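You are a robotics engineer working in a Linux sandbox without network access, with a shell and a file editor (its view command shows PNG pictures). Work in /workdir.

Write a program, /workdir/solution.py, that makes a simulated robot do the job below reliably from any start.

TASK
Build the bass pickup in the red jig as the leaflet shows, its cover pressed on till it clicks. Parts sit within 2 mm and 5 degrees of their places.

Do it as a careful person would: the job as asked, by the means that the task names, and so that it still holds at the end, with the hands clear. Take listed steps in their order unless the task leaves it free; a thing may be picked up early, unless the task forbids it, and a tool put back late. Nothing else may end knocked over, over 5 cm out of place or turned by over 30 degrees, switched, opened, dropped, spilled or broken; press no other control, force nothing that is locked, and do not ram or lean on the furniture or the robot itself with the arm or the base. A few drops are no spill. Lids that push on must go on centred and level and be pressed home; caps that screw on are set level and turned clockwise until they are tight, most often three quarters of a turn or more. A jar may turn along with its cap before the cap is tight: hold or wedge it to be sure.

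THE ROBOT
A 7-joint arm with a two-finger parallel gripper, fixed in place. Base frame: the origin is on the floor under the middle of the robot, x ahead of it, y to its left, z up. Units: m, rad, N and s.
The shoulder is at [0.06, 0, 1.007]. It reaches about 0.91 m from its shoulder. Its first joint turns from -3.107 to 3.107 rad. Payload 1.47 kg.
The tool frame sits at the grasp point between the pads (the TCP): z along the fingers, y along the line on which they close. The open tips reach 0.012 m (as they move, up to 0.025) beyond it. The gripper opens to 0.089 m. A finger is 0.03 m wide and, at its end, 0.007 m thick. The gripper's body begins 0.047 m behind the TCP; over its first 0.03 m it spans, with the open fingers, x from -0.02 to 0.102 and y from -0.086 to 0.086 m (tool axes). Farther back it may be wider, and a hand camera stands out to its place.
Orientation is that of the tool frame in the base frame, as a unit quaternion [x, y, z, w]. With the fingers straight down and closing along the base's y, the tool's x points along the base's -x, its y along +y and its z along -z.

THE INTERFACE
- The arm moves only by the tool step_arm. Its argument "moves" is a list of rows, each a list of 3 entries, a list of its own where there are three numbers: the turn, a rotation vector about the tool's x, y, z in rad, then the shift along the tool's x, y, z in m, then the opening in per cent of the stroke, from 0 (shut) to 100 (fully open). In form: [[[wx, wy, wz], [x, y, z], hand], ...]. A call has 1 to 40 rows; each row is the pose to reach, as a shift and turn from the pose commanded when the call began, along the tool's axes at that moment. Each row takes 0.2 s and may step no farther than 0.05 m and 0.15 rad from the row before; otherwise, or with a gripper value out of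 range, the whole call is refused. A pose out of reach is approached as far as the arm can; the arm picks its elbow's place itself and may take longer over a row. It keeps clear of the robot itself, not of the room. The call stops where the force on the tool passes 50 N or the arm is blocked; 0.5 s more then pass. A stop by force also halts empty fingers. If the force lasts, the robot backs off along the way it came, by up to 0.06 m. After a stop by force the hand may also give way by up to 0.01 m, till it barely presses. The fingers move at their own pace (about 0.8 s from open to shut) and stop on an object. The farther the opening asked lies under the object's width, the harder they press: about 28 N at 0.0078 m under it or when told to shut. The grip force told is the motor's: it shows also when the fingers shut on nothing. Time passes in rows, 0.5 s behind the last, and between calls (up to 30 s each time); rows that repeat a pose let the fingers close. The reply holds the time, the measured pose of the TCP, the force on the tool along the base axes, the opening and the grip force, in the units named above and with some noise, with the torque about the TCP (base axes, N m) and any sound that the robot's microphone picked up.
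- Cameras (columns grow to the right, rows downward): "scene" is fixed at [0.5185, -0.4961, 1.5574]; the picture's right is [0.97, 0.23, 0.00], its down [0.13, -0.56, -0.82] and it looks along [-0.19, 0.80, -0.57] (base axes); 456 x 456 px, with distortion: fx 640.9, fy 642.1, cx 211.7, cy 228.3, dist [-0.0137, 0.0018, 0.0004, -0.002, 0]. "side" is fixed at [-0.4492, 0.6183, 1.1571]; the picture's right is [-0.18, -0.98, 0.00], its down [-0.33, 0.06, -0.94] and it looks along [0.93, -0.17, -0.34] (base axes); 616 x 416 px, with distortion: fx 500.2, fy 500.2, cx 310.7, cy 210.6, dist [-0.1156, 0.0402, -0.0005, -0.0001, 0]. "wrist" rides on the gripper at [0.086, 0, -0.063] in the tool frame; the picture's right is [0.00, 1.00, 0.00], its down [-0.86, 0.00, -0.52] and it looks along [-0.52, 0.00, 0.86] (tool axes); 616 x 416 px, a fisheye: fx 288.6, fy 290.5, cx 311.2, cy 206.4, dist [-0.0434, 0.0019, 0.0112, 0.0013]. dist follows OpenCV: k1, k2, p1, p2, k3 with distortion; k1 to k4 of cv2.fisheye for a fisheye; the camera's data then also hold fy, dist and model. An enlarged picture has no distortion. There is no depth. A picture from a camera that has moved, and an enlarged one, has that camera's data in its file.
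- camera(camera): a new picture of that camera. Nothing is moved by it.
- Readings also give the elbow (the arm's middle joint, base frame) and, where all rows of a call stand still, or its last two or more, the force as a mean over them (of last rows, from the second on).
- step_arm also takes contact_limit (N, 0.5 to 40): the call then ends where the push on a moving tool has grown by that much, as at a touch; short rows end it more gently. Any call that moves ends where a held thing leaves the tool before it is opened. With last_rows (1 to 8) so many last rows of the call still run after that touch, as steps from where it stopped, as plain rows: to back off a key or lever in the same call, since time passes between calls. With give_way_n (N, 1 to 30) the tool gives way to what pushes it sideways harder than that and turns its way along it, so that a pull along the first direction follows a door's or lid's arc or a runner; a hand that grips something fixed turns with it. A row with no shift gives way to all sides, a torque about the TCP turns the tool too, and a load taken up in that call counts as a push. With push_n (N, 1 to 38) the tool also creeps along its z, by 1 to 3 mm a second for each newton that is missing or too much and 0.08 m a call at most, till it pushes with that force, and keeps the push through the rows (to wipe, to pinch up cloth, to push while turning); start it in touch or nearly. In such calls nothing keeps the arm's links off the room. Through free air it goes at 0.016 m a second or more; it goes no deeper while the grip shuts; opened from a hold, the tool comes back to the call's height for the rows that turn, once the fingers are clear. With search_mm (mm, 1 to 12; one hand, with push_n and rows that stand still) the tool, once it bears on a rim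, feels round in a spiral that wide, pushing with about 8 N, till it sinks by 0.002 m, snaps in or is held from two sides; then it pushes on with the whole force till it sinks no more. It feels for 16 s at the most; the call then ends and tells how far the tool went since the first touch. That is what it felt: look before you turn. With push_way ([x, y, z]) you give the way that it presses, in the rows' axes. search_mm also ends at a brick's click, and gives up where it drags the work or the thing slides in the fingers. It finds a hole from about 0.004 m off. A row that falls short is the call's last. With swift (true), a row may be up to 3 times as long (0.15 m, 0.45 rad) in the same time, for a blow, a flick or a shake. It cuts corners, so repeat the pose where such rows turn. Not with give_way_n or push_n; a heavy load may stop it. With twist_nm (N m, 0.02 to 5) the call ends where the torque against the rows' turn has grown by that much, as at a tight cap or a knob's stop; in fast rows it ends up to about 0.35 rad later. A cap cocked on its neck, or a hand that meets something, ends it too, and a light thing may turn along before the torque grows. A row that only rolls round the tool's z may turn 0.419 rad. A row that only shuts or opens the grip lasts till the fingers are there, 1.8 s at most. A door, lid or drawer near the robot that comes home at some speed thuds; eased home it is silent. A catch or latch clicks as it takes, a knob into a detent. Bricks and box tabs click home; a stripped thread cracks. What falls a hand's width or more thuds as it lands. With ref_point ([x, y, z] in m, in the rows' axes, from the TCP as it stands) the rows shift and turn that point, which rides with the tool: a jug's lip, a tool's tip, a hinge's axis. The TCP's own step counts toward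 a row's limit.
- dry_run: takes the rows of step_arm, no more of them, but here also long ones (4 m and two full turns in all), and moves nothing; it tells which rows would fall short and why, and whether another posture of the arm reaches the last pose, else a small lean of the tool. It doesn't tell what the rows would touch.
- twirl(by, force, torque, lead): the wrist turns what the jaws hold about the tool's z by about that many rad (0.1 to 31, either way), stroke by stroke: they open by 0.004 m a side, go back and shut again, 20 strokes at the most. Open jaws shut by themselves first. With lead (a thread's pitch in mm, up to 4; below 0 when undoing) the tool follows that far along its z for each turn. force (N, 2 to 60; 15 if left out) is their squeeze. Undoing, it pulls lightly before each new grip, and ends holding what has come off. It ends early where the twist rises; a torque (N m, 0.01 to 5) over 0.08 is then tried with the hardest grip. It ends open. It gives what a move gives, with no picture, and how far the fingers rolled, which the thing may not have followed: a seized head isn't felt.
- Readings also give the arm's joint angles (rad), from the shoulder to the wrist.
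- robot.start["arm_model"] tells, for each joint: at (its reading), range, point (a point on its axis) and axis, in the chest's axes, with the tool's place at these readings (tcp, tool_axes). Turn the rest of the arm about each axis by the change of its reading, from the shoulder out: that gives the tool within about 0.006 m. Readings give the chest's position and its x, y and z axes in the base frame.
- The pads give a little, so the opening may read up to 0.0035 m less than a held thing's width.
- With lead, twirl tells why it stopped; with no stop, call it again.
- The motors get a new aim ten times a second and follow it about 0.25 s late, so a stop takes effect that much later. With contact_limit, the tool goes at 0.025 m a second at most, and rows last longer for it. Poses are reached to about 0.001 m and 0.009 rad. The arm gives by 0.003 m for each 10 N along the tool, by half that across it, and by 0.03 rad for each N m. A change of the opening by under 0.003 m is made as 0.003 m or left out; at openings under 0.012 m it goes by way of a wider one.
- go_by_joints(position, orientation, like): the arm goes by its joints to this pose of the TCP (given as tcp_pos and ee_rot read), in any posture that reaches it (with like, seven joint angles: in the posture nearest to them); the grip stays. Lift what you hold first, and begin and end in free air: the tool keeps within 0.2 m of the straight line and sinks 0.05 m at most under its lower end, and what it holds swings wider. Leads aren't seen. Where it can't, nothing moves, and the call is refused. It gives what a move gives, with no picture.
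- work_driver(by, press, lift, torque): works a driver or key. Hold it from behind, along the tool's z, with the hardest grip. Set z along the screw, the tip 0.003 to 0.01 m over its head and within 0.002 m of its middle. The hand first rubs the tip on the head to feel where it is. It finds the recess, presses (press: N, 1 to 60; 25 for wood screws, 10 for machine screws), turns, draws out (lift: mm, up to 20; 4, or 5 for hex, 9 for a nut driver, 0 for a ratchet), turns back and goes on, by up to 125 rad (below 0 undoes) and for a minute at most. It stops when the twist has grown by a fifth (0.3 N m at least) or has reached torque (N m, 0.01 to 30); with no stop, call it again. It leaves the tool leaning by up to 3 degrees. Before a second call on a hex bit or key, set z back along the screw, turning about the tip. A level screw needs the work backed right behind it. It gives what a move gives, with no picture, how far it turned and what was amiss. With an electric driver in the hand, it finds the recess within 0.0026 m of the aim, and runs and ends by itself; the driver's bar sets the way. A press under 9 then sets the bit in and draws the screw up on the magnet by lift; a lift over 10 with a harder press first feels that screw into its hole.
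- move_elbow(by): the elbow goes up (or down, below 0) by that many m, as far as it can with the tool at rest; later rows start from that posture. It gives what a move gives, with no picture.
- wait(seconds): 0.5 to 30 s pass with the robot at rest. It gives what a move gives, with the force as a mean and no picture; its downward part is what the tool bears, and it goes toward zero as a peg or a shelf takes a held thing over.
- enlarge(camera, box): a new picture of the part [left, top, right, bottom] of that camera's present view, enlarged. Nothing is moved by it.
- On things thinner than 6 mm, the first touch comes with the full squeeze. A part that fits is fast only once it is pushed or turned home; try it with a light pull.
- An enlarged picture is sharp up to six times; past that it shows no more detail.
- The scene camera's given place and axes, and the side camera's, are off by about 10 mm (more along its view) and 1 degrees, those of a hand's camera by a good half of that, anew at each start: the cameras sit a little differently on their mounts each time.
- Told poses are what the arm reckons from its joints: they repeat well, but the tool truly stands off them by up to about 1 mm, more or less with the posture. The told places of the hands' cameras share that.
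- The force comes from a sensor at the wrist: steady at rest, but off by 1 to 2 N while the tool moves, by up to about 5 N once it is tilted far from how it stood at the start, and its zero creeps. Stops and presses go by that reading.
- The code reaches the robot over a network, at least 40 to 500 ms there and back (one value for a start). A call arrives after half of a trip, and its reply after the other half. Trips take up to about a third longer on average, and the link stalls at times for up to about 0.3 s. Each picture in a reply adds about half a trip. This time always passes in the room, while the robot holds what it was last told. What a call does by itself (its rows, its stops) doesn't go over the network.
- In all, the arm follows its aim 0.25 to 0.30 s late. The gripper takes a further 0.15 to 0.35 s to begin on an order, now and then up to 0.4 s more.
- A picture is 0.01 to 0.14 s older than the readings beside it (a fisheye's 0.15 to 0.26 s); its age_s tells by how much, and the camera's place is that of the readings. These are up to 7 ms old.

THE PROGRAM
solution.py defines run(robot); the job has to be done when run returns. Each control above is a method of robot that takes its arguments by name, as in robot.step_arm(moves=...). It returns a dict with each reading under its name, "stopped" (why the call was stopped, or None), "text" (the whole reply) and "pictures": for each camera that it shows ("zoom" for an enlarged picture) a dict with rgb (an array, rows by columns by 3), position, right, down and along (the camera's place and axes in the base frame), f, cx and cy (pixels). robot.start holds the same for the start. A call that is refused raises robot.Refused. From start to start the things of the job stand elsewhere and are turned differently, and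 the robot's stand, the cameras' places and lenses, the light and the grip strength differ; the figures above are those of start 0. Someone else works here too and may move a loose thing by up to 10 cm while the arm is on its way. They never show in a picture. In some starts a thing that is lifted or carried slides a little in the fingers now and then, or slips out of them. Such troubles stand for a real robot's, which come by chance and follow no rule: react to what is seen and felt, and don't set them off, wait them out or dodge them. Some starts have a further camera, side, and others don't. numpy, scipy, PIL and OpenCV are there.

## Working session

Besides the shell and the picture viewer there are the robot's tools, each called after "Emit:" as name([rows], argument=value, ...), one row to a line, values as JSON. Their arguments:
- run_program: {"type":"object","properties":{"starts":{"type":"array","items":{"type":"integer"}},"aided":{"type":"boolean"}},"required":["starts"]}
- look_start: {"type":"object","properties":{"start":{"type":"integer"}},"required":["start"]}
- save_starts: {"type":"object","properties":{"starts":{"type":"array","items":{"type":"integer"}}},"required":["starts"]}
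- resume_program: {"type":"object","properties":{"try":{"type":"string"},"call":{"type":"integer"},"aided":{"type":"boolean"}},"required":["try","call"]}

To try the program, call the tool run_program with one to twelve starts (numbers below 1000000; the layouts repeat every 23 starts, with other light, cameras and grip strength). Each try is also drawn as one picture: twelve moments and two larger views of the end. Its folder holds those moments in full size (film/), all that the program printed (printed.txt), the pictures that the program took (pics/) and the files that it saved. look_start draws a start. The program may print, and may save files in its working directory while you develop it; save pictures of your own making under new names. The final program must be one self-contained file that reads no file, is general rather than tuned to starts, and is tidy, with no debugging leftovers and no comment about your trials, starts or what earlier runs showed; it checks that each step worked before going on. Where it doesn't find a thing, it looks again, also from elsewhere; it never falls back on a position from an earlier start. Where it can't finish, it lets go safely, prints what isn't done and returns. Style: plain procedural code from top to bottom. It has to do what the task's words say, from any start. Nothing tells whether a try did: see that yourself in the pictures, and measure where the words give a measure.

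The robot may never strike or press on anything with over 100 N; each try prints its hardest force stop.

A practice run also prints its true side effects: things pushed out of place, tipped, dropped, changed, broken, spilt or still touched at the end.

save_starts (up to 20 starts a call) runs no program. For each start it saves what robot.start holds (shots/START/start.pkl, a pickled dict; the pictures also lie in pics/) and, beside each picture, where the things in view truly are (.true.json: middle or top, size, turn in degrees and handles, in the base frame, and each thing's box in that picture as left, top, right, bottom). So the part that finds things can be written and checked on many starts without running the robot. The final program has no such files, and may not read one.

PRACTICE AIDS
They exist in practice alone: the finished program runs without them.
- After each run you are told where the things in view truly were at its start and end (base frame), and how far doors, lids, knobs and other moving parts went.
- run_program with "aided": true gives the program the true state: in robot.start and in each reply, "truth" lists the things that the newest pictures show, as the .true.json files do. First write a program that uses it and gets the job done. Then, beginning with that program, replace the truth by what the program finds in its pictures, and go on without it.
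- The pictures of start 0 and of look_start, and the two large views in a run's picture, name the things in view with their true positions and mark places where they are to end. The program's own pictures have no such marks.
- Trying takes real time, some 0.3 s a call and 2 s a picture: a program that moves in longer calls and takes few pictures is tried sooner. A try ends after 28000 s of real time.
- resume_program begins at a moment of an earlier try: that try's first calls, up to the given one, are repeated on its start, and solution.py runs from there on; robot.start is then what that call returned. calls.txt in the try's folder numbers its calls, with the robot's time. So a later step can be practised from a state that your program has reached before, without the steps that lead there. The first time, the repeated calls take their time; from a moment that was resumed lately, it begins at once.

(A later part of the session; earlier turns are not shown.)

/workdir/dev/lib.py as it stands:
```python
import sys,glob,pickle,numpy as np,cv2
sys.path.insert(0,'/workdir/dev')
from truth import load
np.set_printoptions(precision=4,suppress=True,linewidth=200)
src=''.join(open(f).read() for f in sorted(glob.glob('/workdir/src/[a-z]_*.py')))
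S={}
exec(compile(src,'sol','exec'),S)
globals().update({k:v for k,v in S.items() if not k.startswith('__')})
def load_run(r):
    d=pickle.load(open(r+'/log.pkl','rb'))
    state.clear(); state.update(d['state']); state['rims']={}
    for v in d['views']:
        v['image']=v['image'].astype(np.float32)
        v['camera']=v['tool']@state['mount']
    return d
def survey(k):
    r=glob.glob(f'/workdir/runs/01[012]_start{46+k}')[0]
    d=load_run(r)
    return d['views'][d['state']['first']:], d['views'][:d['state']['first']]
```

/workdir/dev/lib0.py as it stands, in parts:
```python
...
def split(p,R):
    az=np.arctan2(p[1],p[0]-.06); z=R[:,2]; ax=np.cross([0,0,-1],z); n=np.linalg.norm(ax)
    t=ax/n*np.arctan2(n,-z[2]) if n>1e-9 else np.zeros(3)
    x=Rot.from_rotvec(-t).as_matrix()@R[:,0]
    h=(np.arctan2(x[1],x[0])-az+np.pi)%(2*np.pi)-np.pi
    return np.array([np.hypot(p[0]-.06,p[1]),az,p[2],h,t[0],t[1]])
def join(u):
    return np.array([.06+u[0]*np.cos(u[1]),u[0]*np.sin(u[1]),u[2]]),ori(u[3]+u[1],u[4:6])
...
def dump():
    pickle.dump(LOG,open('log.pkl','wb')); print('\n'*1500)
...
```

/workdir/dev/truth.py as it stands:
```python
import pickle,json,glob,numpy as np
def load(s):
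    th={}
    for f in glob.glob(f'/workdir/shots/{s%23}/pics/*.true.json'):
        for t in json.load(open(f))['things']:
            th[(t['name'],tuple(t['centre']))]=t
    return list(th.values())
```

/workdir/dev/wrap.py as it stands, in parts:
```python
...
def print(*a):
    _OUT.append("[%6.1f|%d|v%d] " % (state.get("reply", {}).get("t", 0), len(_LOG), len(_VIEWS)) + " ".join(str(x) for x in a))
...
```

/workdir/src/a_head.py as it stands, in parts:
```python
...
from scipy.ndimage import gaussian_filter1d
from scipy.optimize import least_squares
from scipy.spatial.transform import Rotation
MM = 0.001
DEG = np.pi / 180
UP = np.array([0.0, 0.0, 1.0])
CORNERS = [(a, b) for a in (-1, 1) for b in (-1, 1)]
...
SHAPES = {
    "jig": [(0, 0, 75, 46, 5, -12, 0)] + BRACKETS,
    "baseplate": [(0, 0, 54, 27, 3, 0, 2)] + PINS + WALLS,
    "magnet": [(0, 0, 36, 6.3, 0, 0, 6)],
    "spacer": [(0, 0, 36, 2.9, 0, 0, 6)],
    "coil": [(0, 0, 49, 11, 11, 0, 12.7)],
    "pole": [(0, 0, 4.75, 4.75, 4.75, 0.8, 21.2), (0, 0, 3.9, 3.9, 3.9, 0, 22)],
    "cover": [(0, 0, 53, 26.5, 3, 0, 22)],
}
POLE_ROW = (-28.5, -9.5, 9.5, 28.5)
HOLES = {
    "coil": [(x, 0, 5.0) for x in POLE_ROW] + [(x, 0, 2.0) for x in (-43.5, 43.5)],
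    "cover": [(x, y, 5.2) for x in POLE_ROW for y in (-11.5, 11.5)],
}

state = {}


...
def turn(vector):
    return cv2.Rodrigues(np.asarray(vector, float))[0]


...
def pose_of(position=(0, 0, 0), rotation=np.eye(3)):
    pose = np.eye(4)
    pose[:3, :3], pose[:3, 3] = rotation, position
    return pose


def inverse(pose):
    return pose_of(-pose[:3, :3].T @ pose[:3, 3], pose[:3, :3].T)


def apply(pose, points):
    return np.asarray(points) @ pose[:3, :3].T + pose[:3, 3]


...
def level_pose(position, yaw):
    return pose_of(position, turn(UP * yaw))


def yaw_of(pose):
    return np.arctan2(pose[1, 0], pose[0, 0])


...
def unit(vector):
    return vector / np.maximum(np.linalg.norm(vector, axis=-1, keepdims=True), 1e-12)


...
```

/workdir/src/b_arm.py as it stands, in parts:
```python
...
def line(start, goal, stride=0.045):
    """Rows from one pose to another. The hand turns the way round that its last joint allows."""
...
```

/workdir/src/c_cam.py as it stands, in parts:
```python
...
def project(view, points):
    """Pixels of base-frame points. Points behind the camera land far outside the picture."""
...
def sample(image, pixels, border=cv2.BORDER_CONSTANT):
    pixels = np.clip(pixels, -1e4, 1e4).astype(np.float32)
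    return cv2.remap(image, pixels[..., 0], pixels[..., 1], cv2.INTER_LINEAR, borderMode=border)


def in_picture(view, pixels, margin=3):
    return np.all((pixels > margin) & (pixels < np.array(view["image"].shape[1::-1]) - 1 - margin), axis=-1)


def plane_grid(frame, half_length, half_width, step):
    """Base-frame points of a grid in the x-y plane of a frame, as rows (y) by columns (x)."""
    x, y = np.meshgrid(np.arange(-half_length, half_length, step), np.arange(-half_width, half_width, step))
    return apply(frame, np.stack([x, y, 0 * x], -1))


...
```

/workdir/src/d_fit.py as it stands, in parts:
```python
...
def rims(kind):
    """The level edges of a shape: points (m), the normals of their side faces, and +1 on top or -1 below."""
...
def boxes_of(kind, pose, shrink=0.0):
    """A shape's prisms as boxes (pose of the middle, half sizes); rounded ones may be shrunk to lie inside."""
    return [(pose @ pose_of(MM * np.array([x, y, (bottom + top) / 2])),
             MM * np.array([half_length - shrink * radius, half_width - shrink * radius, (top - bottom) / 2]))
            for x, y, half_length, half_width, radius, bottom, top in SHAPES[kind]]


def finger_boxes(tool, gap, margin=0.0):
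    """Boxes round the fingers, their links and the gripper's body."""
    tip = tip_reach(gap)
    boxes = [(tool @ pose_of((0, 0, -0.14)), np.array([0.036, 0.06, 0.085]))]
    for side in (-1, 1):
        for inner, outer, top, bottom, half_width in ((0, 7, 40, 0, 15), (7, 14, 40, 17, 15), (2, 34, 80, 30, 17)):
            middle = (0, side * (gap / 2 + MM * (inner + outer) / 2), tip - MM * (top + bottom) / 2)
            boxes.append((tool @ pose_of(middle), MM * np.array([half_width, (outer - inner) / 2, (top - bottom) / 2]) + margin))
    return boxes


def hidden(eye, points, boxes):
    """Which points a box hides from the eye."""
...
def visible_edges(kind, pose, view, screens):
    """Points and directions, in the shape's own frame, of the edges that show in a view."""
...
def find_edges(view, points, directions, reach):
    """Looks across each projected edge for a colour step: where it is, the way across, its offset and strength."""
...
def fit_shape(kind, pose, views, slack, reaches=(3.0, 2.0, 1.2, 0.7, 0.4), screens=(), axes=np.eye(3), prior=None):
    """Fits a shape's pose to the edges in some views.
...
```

View /tmp/s.png

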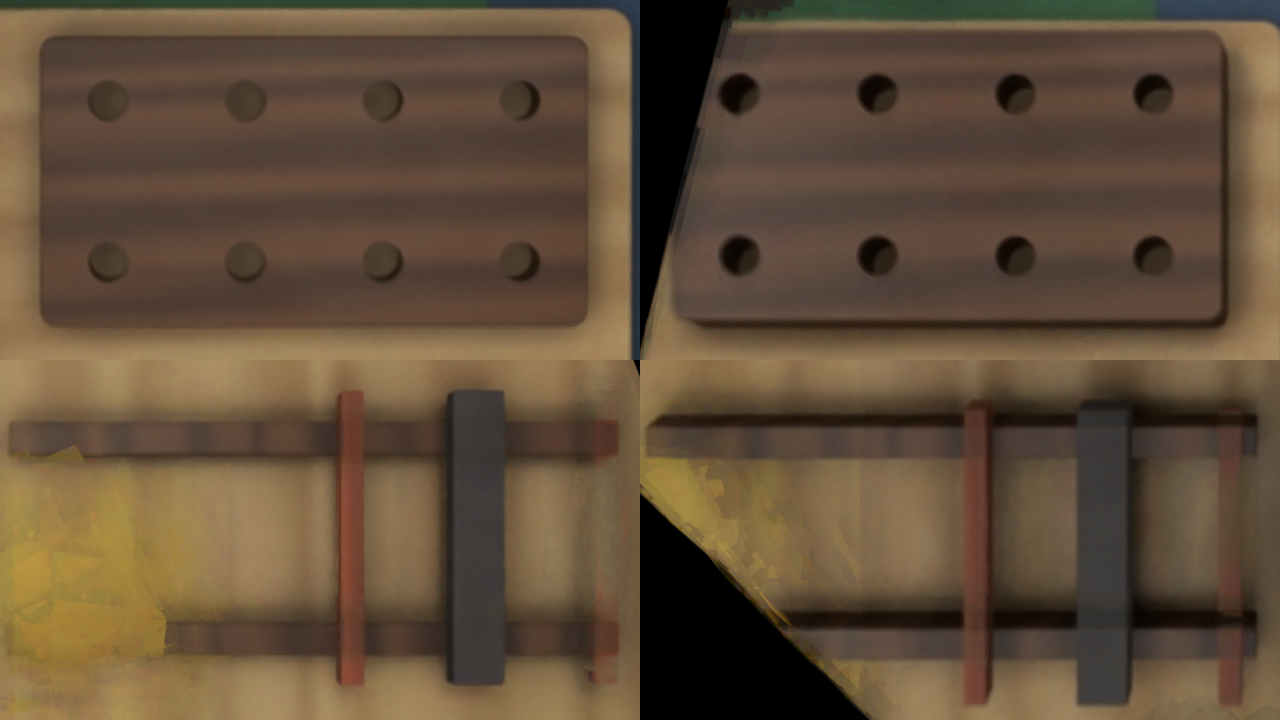

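```bash
cd /workdir
cat >> dev/lib.py <<'E'
KIND={'brass baseplate':'baseplate','bar magnet':'magnet','wooden spacer':'spacer','wound coil':'coil','steel pole piece':'pole','white pickup cover':'cover'}
def truth(k):
    return [dict(t,kind=KIND[t['name']],c=np.array(t['centre'])) for t in load(k) if t['name'] in KIND]
E
cat > /tmp/c.py <<'E'
import sys; sys.path.insert(0,'/workdir/dev')
from lib import *
D={}
for k in range(23):
    views,cal=survey(k); jig=state['jig']
    def grab(P,v):
        px=project(v,P); m=in_picture(v,px)&(px[...,1]<520)
        return sample(cv2.blur(v['image'],(3,3)),px[None])[0][m]
    ring=apply(jig,MM*np.array([(x,y,-12) for x in range(-90,91,10) for y in(-75,-65,65,75)]))
    wood=np.median(np.concatenate([grab(ring,v) for v in views]),0)
    def add(n,P):
        for v in views:
            c=grab(np.asarray(P),v)
            if len(c): D.setdefault(n,[]).append(np.log((c+4)/(wood+4)))
    D.setdefault('woodabs',[]).append(np.log(wood)[None])
    add('wood',ring); add('jig',apply(jig,MM*np.array([(x,y,0) for x in range(-30,31,10) for y in(-20,0,20)])))
    add('green',apply(jig,MM*np.array([(x,y,-20) for x in range(-100,101,20) for y in(-190,-160)])))
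    add('blue',apply(jig,MM*np.array([(x,y,-20) for x in (300,350,390) for y in range(-150,80,30)])))
    add('grey',apply(jig,MM*np.array([(-335,y,-20) for y in range(-150,80,30)])))
    add('edge',apply(jig,MM*np.array([(x,-228,-20) for x in range(-100,101,20)])))
    add('rail',apply(jig,MM*np.array([(x,y,-5) for x in(-205,-155) for y in (-42,-18,16,40)])))
    add('holder',apply(jig,MM*np.array([(x,y,-4) for x in(139,173,207) for y in range(-100,-40,7)])))
    for t in truth(k):
        p=level_pose(t['c'],t['yaw']*DEG); h=t['size'][2]/2; kd=t['kind']
        if kd=='pole':
            if t['tilt']<10: add('pole',apply(p,[(0,0,h),(.002,0,h),(-.002,0,h)]))
            else: add('lying',apply(level_pose(t['c'],0),[(0,0,.003)]))
        elif kd=='baseplate': add(kd,apply(p,[(x,y,-0.006) for x in(-.03,0,.03) for y in (-.015,0,.015)]))
        elif t['tilt']<5: add(kd,apply(p,[(x,0,h) for x in(-.019,0,.019)]))
for n,l in D.items():
    a=np.concatenate(l); f=np.c_[a[:,0]-a[:,1],a[:,2]-a[:,1],a.mean(1)]
    print('%-10s'%n,' | '.join(' '.join('%5.2f'%x for x in np.percentile(f[:,i],[3,20,50,80,97])) for i in range(3)))
E
python3 /tmp/c.py
```

```text
woodabs     0.17  0.18  0.20  0.23  0.26 | -0.42 -0.39 -0.37 -0.33 -0.31 |  4.65  4.75  4.80  4.85  4.93
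wood       -0.03 -0.02 -0.00  0.02  0.03 | -0.04 -0.01  0.00  0.02  0.03 | -0.23 -0.08  0.00  0.07  0.14
jig         0.44  0.51  0.64  0.70  0.73 |  0.16  0.18  0.20  0.24  0.26 | -0.61 -0.49 -0.42 -0.32 -0.24
green      -0.67 -0.64 -0.63 -0.61 -0.59 |  0.03  0.04  0.05  0.06  0.07 | -0.70 -0.57 -0.49 -0.43 -0.37
blue       -0.52 -0.50 -0.47 -0.45 -0.21 |  0.38  0.58  0.60  0.61  0.63 | -0.89 -0.60 -0.48 -0.40 -0.32
grey       -0.21 -0.19 -0.18 -0.18 -0.17 |  0.33  0.34  0.35  0.36  0.37 | -0.64 -0.54 -0.47 -0.40 -0.33
edge        0.13  0.15  0.16  0.17  0.19 | -0.13 -0.09 -0.06 -0.04 -0.01 | -0.65 -0.54 -0.47 -0.40 -0.32
rail       -0.12 -0.02  0.06  0.11  0.38 |  0.04  0.12  0.17  0.24  0.31 | -1.03 -0.85 -0.68 -0.53 -0.42
holder      0.00  0.03  0.06  0.09  0.12 |  0.09  0.13  0.16  0.20  0.23 | -0.74 -0.63 -0.54 -0.45 -0.36
baseplate  -0.15 -0.02  0.01  0.03  0.09 | -0.67 -0.50 -0.47 -0.40 -0.19 | -0.82 -0.38  0.02  0.29  0.53
spacer      0.27  0.32  0.36  0.40  0.42 | -0.01  0.03  0.07  0.11  0.14 | -0.94 -0.73 -0.61 -0.53 -0.45
coil       -0.20 -0.18 -0.17 -0.15 -0.14 |  0.28  0.30  0.31  0.32  0.34 | -1.41 -1.26 -1.11 -0.90 -0.66
pole       -0.21 -0.15 -0.14 -0.13 -0.12 |  0.21  0.22  0.24  0.26  0.35 | -0.18 -0.03  0.12  0.43  0.74
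cover      -0.17 -0.16 -0.15 -0.15 -0.14 |  0.23  0.24  0.24  0.25  0.26 |  0.20  0.29  0.36  0.41  0.46
magnet     -0.19 -0.18 -0.17 -0.16 -0.15 |  0.32  0.32  0.34  0.35  0.36 | -0.90 -0.77 -0.71 -0.64 -0.57
lying      -0.19 -0.17 -0.14 -0.13 -0.12 |  0.21  0.22  0.24  0.29  0.31 | -0.23 -0.03  0.09  0.44  0.52
```

```bash
cd /workdir; python3 - <<'E'
p='src/a_head.py'
s=open(p).read()
s=s.replace("from scipy.optimize import least_squares","from scipy.optimize import least_squares, linprog")
s=s.replace('''    "cover": [(0, 0, 53, 26.5, 3, 0, 22)],
}''','''    "cover": [(0, 0, 53, 26.5, 3, 0, 22)],
    "board": [(0, 0, 255, 115, 5, -20, -12), (173, -72, 68, 36, 4, -12, -3.5),
              (-205, -31.5, 4, 76, 0, -12, -5), (-155, -31.5, 4, 76, 0, -12, -5)],
    "table": [(0, 300, 900, 540, 0, -60, -20)],
}''')
s=s.replace('''state = {}
''','''# Colours as logarithms, relative to the board's wood: red to green and blue to green (mean, spread), brightness (range).
COLOURS = {
    "cover": ((-0.15, 0.06), (0.24, 0.07), (-0.05, 0.65)),
    "baseplate": ((0.01, 0.14), (-0.50, 0.22), (-1.1, 1.0)),
    "coil": ((-0.17, 0.08), (0.31, 0.09), (-1.9, -0.6)),
    "magnet": ((-0.17, 0.07), (0.33, 0.08), (-1.15, -0.55)),
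    "spacer": ((0.35, 0.11), (0.06, 0.10), (-1.2, -0.3)),
    "pole": ((-0.15, 0.07), (0.25, 0.09), (-0.3, 1.2)),
}
COUNTS = {"cover": 1, "baseplate": 1, "coil": 2, "magnet": 1, "spacer": 2, "pole": 8}
TOPPLED = {"coil": (np.pi / 2, 0, 0), "magnet": (np.pi / 2, 0, 0), "pole": (0, np.pi / 2, 0)}
LEAFLET_LEAN = 32 * DEG

state = {}
''')
open(p,'w').write(s)
E
cat > src/f_find.py <<'E'
# ---------------------------------------------------------------- finding the parts

def middle_of(kind):
    return MM * UP * max(prism[6] for prism in SHAPES[kind][:1 if kind == "baseplate" else None]) / 2


def half_sizes(kind):
    return np.array([SHAPES[kind][0][2] * MM, SHAPES[kind][0][3] * MM, middle_of(kind)[2]])


def centre_of(thing):
    return apply(thing["pose"], middle_of(thing["kind"]))


def fixed_boxes():
    """The table, the kit's board and the jig."""
    return [box for kind in ("table", "board", "jig") for box in boxes_of(kind, state["jig"])]


def thing_boxes(things):
    return [box for thing in things for box in boxes_of(thing["kind"], thing["pose"])]


def ground(points, boxes):
    """The height of what lies under some points, the boxes being about level."""
    heights = np.full(points.shape[:-1], -np.inf)
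    for pose, half in boxes:
        inside = np.all(np.abs(apply(inverse(pose), points)[..., :2]) < half[:2], axis=-1)
        heights = np.maximum(heights, np.where(inside, pose[2, 3] + half[2], -np.inf))
    return np.maximum(heights, state["jig"][2, 3] + SHAPES["table"][0][6] * MM)


def measure_wood(views):
    """The colour of the board round the jig, which serves as the reference for all colours."""
    ring = apply(state["jig"], MM * np.array([[(x, y, -12) for x in range(-90, 91, 10) for y in (-75, -65, 65, 75)]]))
    colours = [sample(view["image"], project(view, ring))[in_picture(view, project(view, ring))] for view in views]
    state["wood"] = np.median(np.concatenate(colours), axis=0)


def likeness(view, kind):
    """How much each pixel has the colour of a kind of part, from 0 to 1."""
    if kind not in view:
        image = cv2.GaussianBlur(view["image"], (0, 0), 1.0)
        red, green, blue = np.moveaxis(np.log((image + 4) / np.float32(state["wood"] + 4)), -1, 0)
        (warm, warm_spread), (cool, cool_spread), (darkest, brightest) = COLOURS[kind]
        brightness = (red + green + blue) / 3
        outside = np.maximum(0, np.maximum(darkest - brightness, brightness - brightest))
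        distance = ((red - green - warm) / warm_spread) ** 2 + ((blue - green - cool) / cool_spread) ** 2 + (outside / 0.1) ** 2
        glare = (image[..., 1] > 240) * (kind in ("baseplate", "pole"))
        view[kind] = np.uint8(255 * np.maximum(1 / (1 + distance ** 2 / 2), glare))
    return view[kind]


def open_pixels(view, boxes):
    """A mask of the pixels that neither the fingers nor these boxes take up."""
    mask = np.full(view["image"].shape[:2], 255, np.uint8)
    lattice = np.stack(np.meshgrid(*[np.linspace(-1, 1, 5)] * 3), -1).reshape(-1, 3)
    for pose, half in finger_boxes(view["tool"], view["gap"], MM)[:6] + boxes:
        pixels = project(view, apply(pose, lattice * half))
        pixels = pixels[np.abs(pixels).max(1) < 9000]
        if len(pixels) > 2:
            cv2.fillConvexPoly(mask, cv2.convexHull(np.int32(pixels.round())), 0)
    return mask


def plan_view(kind, views, masks, grid):
    """A kind's likeness on a level grid, as a mean over the views, and the number of views at each point."""
    total, count = 0.0, 0.0
    for view, mask in zip(views, masks):
        pixels = cv2.resize(np.float32(project(view, grid[1::3, 1::3])), grid.shape[1::-1])
        seen = sample(mask, pixels) / np.float32(255)
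        total, count = total + seen * sample(likeness(view, kind), pixels) / np.float32(255), count + seen
    return total / np.maximum(count, 1), count


def find_leaflet(views):
    """A box round the leaflet that leans behind the board, from the white line of its foot."""
    table = state["jig"] @ pose_of((0, 0.18, -0.02))
    grid = plane_grid(table, 0.36, 0.06, MM)
    white = plan_view("pole", views, [open_pixels(view, []) for view in views], grid)[0]
    white = cv2.morphologyEx(np.uint8(white > 0.3), cv2.MORPH_OPEN, np.ones((3, 25)))
    columns = np.nonzero(white.any(0))[0]
    if len(columns) < 150:
        return []
    foot = np.c_[columns, white.argmax(0)[columns]]
    slope, offset = least_squares(lambda line: line[0] * foot[:, 0] + line[1] - foot[:, 1], (0, np.median(foot[:, 1])),
                                  loss="cauchy").x
    on_line = foot[np.abs(slope * foot[:, 0] + offset - foot[:, 1]) < 8, 0]
    left, right = on_line.min() - 10, on_line.max() + 10
    middle = MM * np.array([(left + right) / 2 - 360, slope * (left + right) / 2 + offset - 60, 0])
    sheet = table @ level_pose(middle, slope) @ pose_of(rotation=turn((-LEAFLET_LEAN, 0, 0)))
    return [(sheet @ pose_of((0, 0.02, 0.16)), np.array([MM * (right - left) / 2, 0.02, 0.18]))]


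def stencil(half, round_ends, yaw, step):
    """A filter that answers to a patch of this size and turn that stands out from its surroundings."""
    reach = int((np.hypot(*half[:2]) + 0.005) / step) + 1
    points = plane_grid(level_pose(0, -yaw), (reach + 0.5) * step, (reach + 0.5) * step, step)
    points = np.abs(points + turn(-UP * yaw) @ (step / 2, step / 2, 0))[..., :2]
    radius = half[1] if round_ends else 0
    beyond = points - half[:2] + radius
    distance = np.linalg.norm(np.maximum(beyond, 0), axis=-1) + np.minimum(beyond.max(-1), 0) - radius
    inside, ring = distance < -0.5 * MM, (distance > 1.5 * MM) & (distance < 5 * MM)
    return np.float32(inside / inside.sum() - 0.8 * ring / ring.sum())


def candidates(kind, posture, views, masks, area):
    """Places (centre, yaw, merit) where a part in this posture shows in the views, the best first."""
    frame, half_length, half_width = area
    half = np.abs(posture) @ half_sizes(kind)
    step = MM if kind == "pole" else 1.5 * MM
    yaws = [0] if half[0] == half[1] else np.arange(0, np.pi, 0.2 if kind == "pole" else 0.087)
    round_ends = kind in ("coil", "pole") and posture[2, 2] > 0.5
    stencils = [stencil(half, round_ends, yaw, step) for yaw in yaws]
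    lift = half[2] * (1.5 if kind == "pole" and not round_ends else 2)
    levels = [-0.020, -0.012, -0.004] + [0.002, 0.021] * bool(state["built"])
    found = []
    for level in levels:
        grid = plane_grid(frame @ pose_of(UP * (level + lift)), half_length, half_width, step)
        grid = grid[:grid.shape[0] // 3 * 3, :grid.shape[1] // 3 * 3]
        picture = plan_view(kind, views, masks, grid)[0]
        merits = np.array([cv2.filter2D(picture, -1, one, borderType=cv2.BORDER_CONSTANT) for one in stencils])
        merit = merits.max(0)
        for row, column in np.argwhere((merit > 0.25) & (merit == cv2.dilate(merit, np.ones((9, 9))))):
            yaw = yaw_of(frame) + yaws[merits[:, row, column].argmax()]
            found.append((grid[row, column] - UP * (lift - half[2]), yaw, merit[row, column]))
    found.sort(key=lambda entry: -entry[2])
    return [entry for index, entry in enumerate(found)
            if all(np.linalg.norm((entry[0] - other[0])[:2]) > 0.6 * half[0] for other in found[:index])]


def resting_poses(kind, posture, centre, yaw):
    """The poses in which a part at about this place can rest on the table, the kit or what is built."""
    half = np.abs(posture) @ half_sizes(kind)
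    flat = np.stack(np.meshgrid(*[np.linspace(-h, h, int(h / 0.0015) + 2) for h in half[:2] * 0.95], 0), -1).reshape(-1, 3)
    heights = ground(apply(level_pose(centre, yaw), flat), fixed_boxes() + thing_boxes(state["built"]))
    planes = [(0, 0, centre[2] - half[2])]
    for x, y in 0.25 * np.minimum(half[:2], 0.02) * np.array([(0, 0)] + CORNERS):
        plane = linprog((x, y, 1), -np.c_[flat[:, :2], np.ones(len(flat))], -heights,
                        bounds=[(-0.55, 0.55), (-0.55, 0.55), (None, None)]).x
        if all(np.abs((plane - other) * (half[0], half[1], 1)).max() > MM for other in planes[1:]):
            planes.append(plane)
    poses = []
    for x_slope, y_slope, height in planes[1:] + planes[:1]:
        normal = unit(np.array([-x_slope, -y_slope, 1]))
        forward = unit(np.array([1, 0, x_slope]))
        rotation = turn(UP * yaw) @ np.stack([forward, np.cross(normal, forward), normal], 1) @ posture
        place = np.r_[centre[:2], height + half[2] / normal[2]]
        poses.append(pose_of(place - rotation @ middle_of(kind), rotation))
    return poses


def colour_match(kind, pose, views, screens):
    """How much a part's upturned face has its colour, as a mean over the views that show it, and their number."""
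    half = half_sizes(kind)
    face = np.abs(pose[2, :3]).argmax()
    spread = np.array([0.35, 0.35, 0.8] if kind == "pole" else [0.85, 0.7, 0.7])
    points = np.stack(np.meshgrid(*[np.linspace(-1, 1, n) for n in (9, 4, 4)]), -1).reshape(-1, 3) * spread * half
    if kind == "pole" and face != 2:
        points = apply(pose, points * UP + middle_of(kind)) + UP * half[0] + np.cross(UP, pose[:3, 2]) * points[:, :1]
    else:
        points[:, face] = np.sign(pose[2, face]) * half[face]
        for x, y, radius in HOLES.get(kind, []) * int(face == 2):
            points = points[np.hypot(points[:, 0] - x * MM, points[:, 1] - y * MM) > (radius + 1) * MM]
        points = apply(pose, points + middle_of(kind))
    total, count = 0.0, 0.0
    for view in views:
        pixels = project(view, points)
        seen = in_picture(view, pixels) & ~hidden(view["camera"][:3, 3], points, finger_boxes(view["tool"], view["gap"]) + screens)
        total += np.sum(sample(likeness(view, kind), pixels[None])[0] * seen) / 255 / len(points)
        count += seen.mean()
    return total / max(count, 0.5), count


def settle_on(kind, posture, centre, yaw, views, screens):
    """The best fit among the ways in which a part can rest at a place, as a thing with its merit."""
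    best = {"merit": 0}
    for start in resting_poses(kind, posture, centre, yaw):
        slack = (6, 6, 1.0, 1, 1, 1) if kind == "pole" and posture[2, 2] > 0.5 else (6, 6, 1.5, 3, 3, 6)
        pose, support = fit_shape(kind, start, views, slack, screens=screens)
        match, count = colour_match(kind, pose, views, screens)
        merit = np.sqrt(match * support) * min(1.0, 0.7 + 0.15 * count)
        if merit > 1.03 * best["merit"]:
            best = {"kind": kind, "pose": pose, "merit": merit, "views": views, "match": match, "support": support, "count": count}
    return best


def detect(views, area, known, kinds=COLOURS):
    """The parts that some views show within an area, besides the known ones."""
    found = []
    for kind in kinds:
        screens = state["leaflet"] + thing_boxes(known + found)
        brackets = boxes_of("jig", state["jig"])[1:]
        masks = [open_pixels(view, [(pose, half + MM) for pose, half in screens + brackets]) for view in views]
        postures = [np.eye(3)] + ([turn(TOPPLED[kind])] if kind in TOPPLED else [])
        options = []
        for posture in postures:
            for centre, yaw, merit in candidates(kind, posture, views, masks, area)[:COUNTS[kind] + 2]:
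                showing = [view for view in views if in_picture(view, project(view, centre), -20)]
                options.append(dict(settle_on(kind, posture, centre, yaw, showing, screens), cm=merit))
        chosen = []
        for thing in sorted(options, key=lambda option: -option["merit"]):
            if thing["merit"] > 0.1 and len(chosen) < COUNTS[kind] + (2 if kind == "pole" else 0) and not any(overlap(thing, other) for other in chosen):
                chosen.append(thing)
        found += chosen
    return found


def overlap(thing, other):
    """Whether two things take up the same room."""
    return gaps(boxes_of(thing["kind"], thing["pose"], 0.3)[:1], boxes_of(other["kind"], other["pose"], 0.3)[:1]).min() < -1.5 * MM


def gaps(boxes, others):
    """How far apart each pair of boxes is at the least; below zero they overlap."""
    first, second = np.array([box[0] for box in boxes])[:, None], np.array([box[0] for box in others])[None]
    axes = [np.swapaxes(side[..., :3, :3], -1, -2) for side in np.broadcast_arrays(first, second)]
    crossed = np.cross(axes[0][..., :, None, :], axes[1][..., None, :, :]).reshape(len(boxes), len(others), 9, 3)
    ways = unit(np.concatenate(axes + [crossed + 1e-7 * axes[0][..., :1, :]], axis=2))
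    extent = np.abs(ways @ first[..., :3, :3]) @ np.array([box[1] for box in boxes])[:, None, :, None]
    extent += np.abs(ways @ second[..., :3, :3]) @ np.array([box[1] for box in others])[None, :, :, None]
    return (np.abs(ways @ (second - first)[..., :3, 3:]) - extent).max((2, 3))


E
python3 - <<'E'
p='/workdir/src/d_fit.py'
s=open(p).read()
s=s.replace('''    boxes = [(tool @ pose_of((0, 0, -0.14)), np.array([0.036, 0.06, 0.085]))]
''','''    boxes = []
''').replace('''Boxes round the fingers, their links and the gripper's body.''','Boxes round the fingers and their links.')
open(p,'w').write(s)
E
cat > dev/evaldet.py <<'E'
import sys,time; sys.path.insert(0,'/workdir/dev')
from lib import *
ks=[int(a) for a in sys.argv[2:]] or range(23); verbose=int(sys.argv[1])
for k in ks:
    views,cal=survey(k); state['built']=[]; t0=time.time()
    measure_wood(cal); state['leaflet']=find_leaflet(views)
    found=detect(views,(state['jig']@pose_of((0.04,-0.02,0)),0.40,0.22),[])
    lp=state['leaflet'][0]; foot=apply(inverse(state['jig'])@lp[0],(0,-0.02,-0.16))
    T=truth(k); used=set(); bad=[]; es=[]
    for f in found:
        c=centre_of(f) if f['kind']!='baseplate' else apply(f['pose'],(0,0,0.0085))
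        j=min((i for i in range(len(T)) if T[i]['kind']==f['kind']),key=lambda i:np.linalg.norm(T[i]['c']-c)); t=T[j]
        e=(c-t['c'])/MM; tilt=np.degrees(np.arccos(abs(f['pose'][2,2])))
        ok=np.abs(e).max()<2.6 and abs(tilt-min(t['tilt'],180-t['tilt']))<3.5
        if np.abs(e).max()<8: used.add(j)
        line_='   %-9s e %s tilt %.0f/%d merit %.2f match %.2f sup %.2f n %.1f cm %.2f at %s'%(f['kind'],e.round(1),tilt,t['tilt'],f['merit'],f['match'],f['support'],f['count'],f['cm'],(apply(inverse(state['jig']),c)/MM).round())
        if not ok or verbose or f['merit']<0.45: bad.append(line_)
    print(k,'t %.1f'%(time.time()-t0),'leaflet',(foot/MM).round(),(lp[1][0]/MM).round(),'missed',[(T[i]['kind'],T[i]['tilt'],(apply(inverse(state['jig']),T[i]['c'])/MM).round()) for i in range(len(T)) if i not in used])
    if bad: print('\n'.join(bad))
    pickle.dump([{a:b for a,b in f.items() if a!='views'} for f in found]+[state['leaflet']],open(f'/tmp/det{k}.pkl','wb'))
E
python3 dev/evaldet.py 1 0 10
```

```text
0 t 11.5 leaflet [ -3. 146. -20.] 226.0 missed [('pole', 0, array([167., 126., -10.]))]
   cover     e [ 0.3 -0.4  1.8] tilt 0/0 merit 0.78 match 0.99 sup 0.62 n 2.0 cm 0.84 at [-180.   85.    0.]
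   baseplate e [0.5 0.2 3.3] tilt 2/0 merit 0.69 match 0.95 sup 0.50 n 3.6 cm 0.87 at [-179.  -81.    6.]
   coil      e [-1.4  0.3  4.1] tilt 1/0 merit 0.83 match 0.97 sup 0.71 n 2.0 cm 0.78 at [341. -99. -10.]
   coil      e [-0.3 -1.2  3. ] tilt 1/0 merit 0.73 match 0.96 sup 0.55 n 3.2 cm 0.69 at [236.  28.  -4.]
   magnet    e [2.2 1.5 3. ] tilt 90/90 merit 0.69 match 0.75 sup 0.63 n 3.2 cm 0.84 at [-217.    2.   -4.]
   spacer    e [ 1.  -0.4  0.4] tilt 0/0 merit 0.81 match 0.86 sup 0.76 n 3.0 cm 0.85 at [-73.  96.  -9.]
   spacer    e [-1.2  0.5  2.5] tilt 2/0 merit 0.59 match 0.70 sup 0.49 n 4.3 cm 0.67 at [  96. -122.  -15.]
   pole      e [-0.6 -1.   1.1] tilt 0/0 merit 0.68 match 1.00 sup 0.47 n 3.0 cm 0.79 at [314.  -5.  -8.]
   pole      e [-1.   0.8  2.2] tilt 1/0 merit 0.68 match 0.99 sup 0.47 n 3.0 cm 0.76 at [ 204. -167.   -7.]
   pole      e [-1.5  0.5  2.1] tilt 1/0 merit 0.66 match 0.99 sup 0.44 n 3.0 cm 0.80 at [ 263. -121.   -7.]
   pole      e [ 0.  -0.1  1.7] tilt 0/0 merit 0.64 match 0.98 sup 0.42 n 4.0 cm 0.70 at [109.   8.   0.]
   pole      e [-0.2 -0.1  1.6] tilt 1/0 merit 0.64 match 0.96 sup 0.43 n 5.0 cm 0.68 at [ 93. -72.   0.]
   pole      e [ 0.6 -0.4  1.3] tilt 1/0 merit 0.64 match 0.97 sup 0.42 n 4.0 cm 0.74 at [175. -16.  -0.]
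   pole      e [ 0.8 -1.3  1.7] tilt 0/0 merit 0.62 match 0.96 sup 0.40 n 5.0 cm 0.70 at [156.  30.   0.]
   pole      e [ -42.6 -123.    10.4] tilt 90/0 merit 0.42 match 0.51 sup 0.49 n 1.0 cm 0.57 at [ 322. -237.    1.]
   pole      e [-37.3 -65.8   9.1] tilt 90/0 merit 0.30 match 0.26 sup 0.36 n 2.0 cm 0.27 at [ 226. -239.   -0.]
   pole      e [-343.5  132.8  -14.1] tilt 89/0 merit 0.29 match 0.37 sup 0.32 n 1.0 cm 0.37 at [-243. -224.  -16.]
10 t 11.2 leaflet [ -3. 140. -20.] 226.0 missed []
   cover     e [ 0.  -0.4  1.8] tilt 1/0 merit 0.96 match 1.00 sup 0.93 n 2.0 cm 0.86 at [-180.   87.    0.]
   baseplate e [-0.6 -0.8  3.2] tilt 12/12 merit 0.85 match 0.92 sup 0.79 n 2.7 cm 0.75 at [-188. -124.    3.]
   coil      e [-0.3 -0.2  1.7] tilt 1/0 merit 0.90 match 0.99 sup 0.83 n 4.3 cm 0.74 at [175.  22.  -5.]
   coil      e [-0.1 -0.2  2.2] tilt 1/0 merit 0.88 match 0.98 sup 0.79 n 3.1 cm 0.73 at [175.  80.  -4.]
   magnet    e [-0.6  0.1  2. ] tilt 0/0 merit 0.90 match 0.99 sup 0.82 n 3.5 cm 0.98 at [-180.    7.   -0.]
   spacer    e [-0.5 -0.6  1.7] tilt 2/0 merit 0.87 match 0.86 sup 0.87 n 4.3 cm 0.87 at [  61. -102.   -8.]
   spacer    e [0.4 0.1 1.2] tilt 1/0 merit 0.79 match 0.73 sup 0.86 n 2.1 cm 0.82 at [-252.   11.   -8.]
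   pole      e [ 0.3 -0.1  0.4] tilt 0/0 merit 0.84 match 1.00 sup 0.71 n 3.0 cm 0.86 at [252.  40.  -1.]
   pole      e [-0.4  0.1  1.2] tilt 0/0 merit 0.83 match 1.00 sup 0.69 n 4.0 cm 0.87 at [ 98. -49.  -0.]
   pole      e [-0.3 -0.4  1.5] tilt 0/0 merit 0.82 match 0.97 sup 0.70 n 3.0 cm 0.85 at [ 260. -155.   -8.]
   pole      e [-0.5 -0.1  1.4] tilt 1/0 merit 0.82 match 0.99 sup 0.68 n 2.0 cm 0.90 at [ 97. 112.  -0.]
   pole      e [0.  0.3 1.4] tilt 0/0 merit 0.81 match 0.99 sup 0.67 n 2.4 cm 0.90 at [133. 109.  -0.]
   pole      e [-0.2 -0.4  1. ] tilt 0/0 merit 0.79 match 0.99 sup 0.62 n 4.0 cm 0.89 at [279. -53.  -8.]
   pole      e [ 0.1 -0.1  0.2] tilt 0/0 merit 0.78 match 1.00 sup 0.62 n 3.0 cm 0.38 at [328.  34.  -9.]
   pole      e [-6.9 -7.7  2.7] tilt 0/70 merit 0.44 match 0.50 sup 0.40 n 2.0 cm 0.27 at [-18. 117. -10.]
   pole      e [ 5.4  3.4 16.4] tilt 1/0 merit 0.34 match 0.48 sup 0.25 n 2.1 cm 0.28 at [280. -46.   7.]
```

```bash
cd /workdir; cat > /tmp/ba.py <<'E'
import sys; sys.path.insert(0,'/workdir/dev')
from lib import *
from scipy.optimize import least_squares
for k in (1,3,5,6,8,9,10,12,13,17,19,22):
    views,cal=survey(k); jig=state['jig']; sg=[]
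    for v in cal+views:
        pose,sup=fit_shape('jig',jig,[v],(3,3,3,1,1,1),(1.5,1,.6,.4))
        pts,dr=visible_edges('jig',pose,v,())
        if len(pts)<150 or sup<0.4: continue
        px,ac,_,w=find_edges(v,apply(pose,pts),dr@pose[:3,:3].T,1.5)
        n=np.cross(dr,UP)
        body=pts[:,2]<1e-6; body&=(np.abs(pts[:,0])>0.065)|(np.abs(pts[:,1])>0.04)
        eye=apply(inverse(pose),v['camera'][:3,3]); sil=np.sum((eye-pts)*n,1)<0
        top=pts[:,2]>-1e-6
        w=w*(body&(sil|~top)|(pts[:,2]>0.002))
        sg.append((v,pts,n,body,top,px,ac*w[:,None]))
    m0=state['mount']
    def res(x,fs):
        mount=m0@pose_of(x[:3]*MM,turn(x[3:6]*MM)); pose=jig@level_pose((x[6]*MM,x[7]*MM,0),x[8]*MM); out=[]
        for v,pts,n,body,top,px,ac in sg:
            p=pts+MM*n*((body&top)*x[9]+(body&~top)*x[10]+~body*x[11])[:,None]+MM*np.sign(pts)*np.array([x[12],x[13],0])*~body[:,None]+MM*UP*(~body*x[14])[:,None]
            out.append(np.sum((project(dict(v,camera=v['tool']@mount,focal=v['focal']*(1+fs*x[15]*MM)),apply(pose,p))-px)*ac,1))
        return np.r_[np.concatenate(out),x[15]*1e-3]
    for fs in (0,1):
        r=least_squares(res,np.zeros(16),args=(fs,),loss='soft_l1',f_scale=.7)
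        print(k,len(sg),'mount',r.x[:3].round(1),'top %.2f bottom %.2f br grow %.2f x %.2f y %.2f z %.2f f %.1f'%tuple(r.x[9:]),'cost %.0f'%r.cost)
E
python3 /tmp/ba.py
```

```text
1 11 mount [0.  0.8 1.1] top -0.16 bottom -0.60 br grow -0.07 x -0.75 y -0.38 z 0.67 f 0.0 cost 427
1 11 mount [0.1 1.  0.1] top -0.07 bottom -0.62 br grow -0.07 x -0.71 y -0.36 z 0.77 f 4.0 cost 413
3 13 mount [-0.   0.8  0.7] top -0.11 bottom -0.50 br grow -0.05 x -0.78 y -0.38 z 0.80 f 0.0 cost 566
3 13 mount [-0.   0.7  1.2] top -0.15 bottom -0.48 br grow -0.06 x -0.80 y -0.39 z 0.74 f -2.0 cost 562
5 12 mount [0.1 1.1 0.9] top -0.23 bottom -0.40 br grow -0.05 x -0.70 y -0.35 z 0.40 f 0.0 cost 523
5 12 mount [0.2 1.2 0.3] top -0.17 bottom -0.42 br grow -0.05 x -0.68 y -0.34 z 0.47 f 2.4 cost 517
6 12 mount [0.  0.9 1. ] top -0.20 bottom -0.45 br grow -0.07 x -0.74 y -0.37 z 0.53 f 0.0 cost 506
6 12 mount [0.  1.  0.6] top -0.17 bottom -0.45 br grow -0.07 x -0.73 y -0.37 z 0.56 f 1.4 cost 504
8 11 mount [0.  0.1 1.6] top -0.43 bottom -0.52 br grow -0.06 x -0.75 y -0.36 z 0.17 f 0.0 cost 376
8 11 mount [0.1 0.1 0.7] top -0.40 bottom -0.50 br grow -0.06 x -0.72 y -0.34 z 0.18 f 3.9 cost 367
9 12 mount [0.2 0.6 1.1] top -0.39 bottom -0.27 br grow -0.01 x -0.74 y -0.34 z 0.21 f 0.0 cost 486
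9 12 mount [0.2 0.7 0.8] top -0.36 bottom -0.28 br grow -0.01 x -0.73 y -0.34 z 0.24 f 1.3 cost 484
10 12 mount [0.2 0.9 0.9] top -0.21 bottom -0.35 br grow -0.08 x -0.70 y -0.34 z 0.37 f 0.0 cost 458
10 12 mount [0.2 0.8 1.2] top -0.23 bottom -0.34 br grow -0.08 x -0.71 y -0.34 z 0.34 f -1.6 cost 456
12 13 mount [-0.   0.8  0.9] top -0.23 bottom -0.36 br grow -0.03 x -0.75 y -0.35 z 0.45 f 0.0 cost 461
12 13 mount [-0.   0.8  0.9] top -0.23 bottom -0.36 br grow -0.03 x -0.75 y -0.35 z 0.45 f -0.1 cost 461
13 12 mount [-0.2  0.2  1.4] top -0.53 bottom -0.20 br grow -0.06 x -0.71 y -0.34 z -0.11 f 0.0 cost 576
13 12 mount [-0.3  0.1  1.7] top -0.57 bottom -0.20 br grow -0.06 x -0.71 y -0.34 z -0.16 f -1.4 cost 573
17 13 mount [0.2 0.6 0.9] top -0.11 bottom -0.56 br grow -0.10 x -0.82 y -0.43 z 0.90 f 0.0 cost 863
17 13 mount [0.2 0.6 0.8] top -0.11 bottom -0.56 br grow -0.10 x -0.82 y -0.42 z 0.90 f 0.4 cost 863
19 13 mount [0.2 0.7 0.7] top -0.11 bottom -0.44 br grow -0.10 x -0.71 y -0.35 z 0.64 f 0.0 cost 540
19 13 mount [0.2 0.7 1. ] top -0.13 bottom -0.43 br grow -0.10 x -0.71 y -0.35 z 0.61 f -1.1 cost 539
22 12 mount [0.  0.7 1. ] top -0.12 bottom -0.88 br grow -0.08 x -0.74 y -0.36 z 0.78 f 0.0 cost 579
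22 12 mount [0.  0.8 0.5] top -0.11 bottom -0.86 br grow -0.08 x -0.72 y -0.35 z 0.79 f 2.5 cost 573
```

```bash
cd /workdir; cat > dev/dims.py <<'E'
# shared-dimension fit: shape(params) -> prisms, holes; instances = list of (views, pose, z fixed?)
from lib import *
from scipy.optimize import least_squares
def fit_dims(kind,make,p0,names,instances,select=None,rounds=2,zfix=0.3):
    p=np.array(p0,float)
    def setp(p):
        S['SHAPES'][kind],S['HOLES'][kind]=make(*p); state['rims']={}
    poses=[i[1] for i in instances]
    for r in range(rounds):
        setp(p); pts0=rims(kind)[0].copy(); dP=[]
        for j in range(len(p)):
            q=p.copy(); q[j]+=1e-5; setp(q); a=rims(kind)[0]
            if a.shape!=pts0.shape:
                q[j]-=2e-5; setp(q); dP.append((pts0-rims(kind)[0])/1e-5)
            else: dP.append((a-pts0)/1e-5)
        setp(p); dP=np.array(dP); H=np.eye(len(p))*1e-3; g=np.zeros(len(p))
        for n,(views,prior) in enumerate(instances):
            pose,sup=fit_shape(kind,poses[n],views,(3,3,zfix/3,.1,.1,2),(1,.6,.4,.4),prior=prior); poses[n]=pose
            J=[];R=[];W=[]
            for v in views:
                pts,dr=visible_edges(kind,pose,v,())
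                if len(pts)<6: continue
                idx=np.abs(pts[:,None]-pts0[None]).sum(-1); ok=idx.min(1)<1e-9; idx=idx.argmin(1)[ok]; pts,dr=pts[ok],dr[ok]
                if len(pts)<6: continue
                P=apply(pose,pts); _,ac,off,w=find_edges(v,P,dr@pose[:3,:3].T,1.5)
                if select: w=w*select(pts,dr,apply(inverse(pose),v['camera'][:3,3]))
                G=np.stack([np.sum((project(v,P+1e-5*e)-project(v,P))*ac,1)/1e-5 for e in np.eye(3)],1)
                J.append(np.c_[np.einsum('jnk,nk->nj',dP[:,idx]@pose[:3,:3].T,G),G*MM,np.cross(P-pose[:3,3],G)[:,2]*DEG]); R.append(off); W.append(w/(1+(off/1.0)**2))
            if not J: continue
            J=np.concatenate(J);R=np.concatenate(R);W=np.concatenate(W); A=(J.T*W)@J; b=J.T@(W*R); m=len(p)
            A[m+2,m+2]+=300/zfix**2; b[m+2]-=300/zfix**2*(pose[2,3]-prior[2,3])/MM
            K=A[:m,m:]@np.linalg.inv(A[m:,m:]); H+=A[:m,:m]-K@A[m:,:m]; g+=b[:m]-K@b[m:]
        p=p+1.3*np.linalg.solve(H,g)
    print(kind,len(instances),' '.join('%s %.2f'%x for x in zip(names.split(),p)))
    return p
E
cat > /tmp/d1.py <<'E'
import sys; sys.path.insert(0,'/workdir/dev')
from dims import *
def make(hx,hy,r,ix,ox,iy,oy,lx,ly,bz,bot):
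    return [(0,0,hx,hy,r,bot,0)]+[q for a,b in CORNERS for q in((a*(ix+ox)/2,b*(ly+oy)/2,(ox-ix)/2,(oy-ly)/2,0,0,bz),(a*(lx+ix)/2,b*(iy+oy)/2,(ix-lx)/2,(oy-iy)/2,0,0,bz))],[]
inst=[]
for k in (1,3,5,6,8,9,10,12,13,19):
    views,cal=survey(k)
    m=state['mount']@pose_of((0,0.0007,0.001))
    vs=[dict(v,camera=v['tool']@m) for v in cal]
    inst.append((vs,state['jig']))
fit_dims('jig',make,(74.8,45.8,5,54.6,59.9,27.6,33,38.6,13.8,3.5,-11.5),'hx hy r ix ox iy oy lx ly bz bot',inst,rounds=4)
v=inst[0][0][1]; cv2.imwrite('/tmp/s.png',np.hstack([inst[0][0][1]['image'],inst[2][0][3]['image']]).astype(np.uint8)[...,::-1])
E
python3 /tmp/d1.py
```

```text
jig 10 hx 74.90 hy 45.92 r 5.14 ix 54.42 ox 59.63 iy 27.63 oy 32.69 lx 38.07 ly 14.21 bz 4.51 bot -8.10
```

```bash
cd /workdir; python3 - <<'E'
import sys; sys.path.insert(0,'dev')
from truth import load
seen=set()
for k in range(23):
    for t in load(k):
        key=(t['name'],tuple(t['size']),tuple(t['foot_top_z']))
        if ('jig' in t['name'] or 'kit' in t['name']) and key not in seen: seen.add(key); print(t)
E
cat > /tmp/d2.py <<'E'
import sys; sys.path.insert(0,'/workdir/dev')
from lib import *
views,cal=survey(3); jig=state['jig']; ims=[]
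for v in (cal[1],cal[3],cal[6]):
    eye=apply(inverse(jig),v['camera'][:3,3]); sx,sy=np.sign(eye[:2])
    c=project(v,apply(jig,MM*np.array([sx*60,sy*34,0]))).astype(int)
    im=v['image'].copy(); im=cv2.resize(cv2.getRectSubPix(im,(200,200),tuple(map(float,c))),None,fx=3,fy=3,interpolation=cv2.INTER_CUBIC)
    ims.append(np.clip(im*1.4,0,255).astype(np.uint8)); print(eye)
cv2.imwrite('/tmp/s.png',np.hstack(ims)[...,::-1])
E
python3 /tmp/d2.py
```

```text
{'name': 'red pickup jig', 'centre': [0.308, 0.562, 0.755], 'size': [0.15, 0.092, 0.015], 'yaw': -45.0, 'tilt': 0, 'foot_top_z': [0.748, 0.763], 'box': [169, 206, 264, 279]}
{'name': 'pickup kit board', 'centre': [0.202, 0.598, 0.747], 'size': [0.51, 0.23, 0.015], 'yaw': -45.0, 'tilt': 0, 'foot_top_z': [0.74, 0.755], 'box': [25, 163, 316, 409]}
[-0.0544 -0.0362  0.1629]
[0.0114 0.0579 0.1636]
[ 0.0587 -0.0446  0.1644]
```

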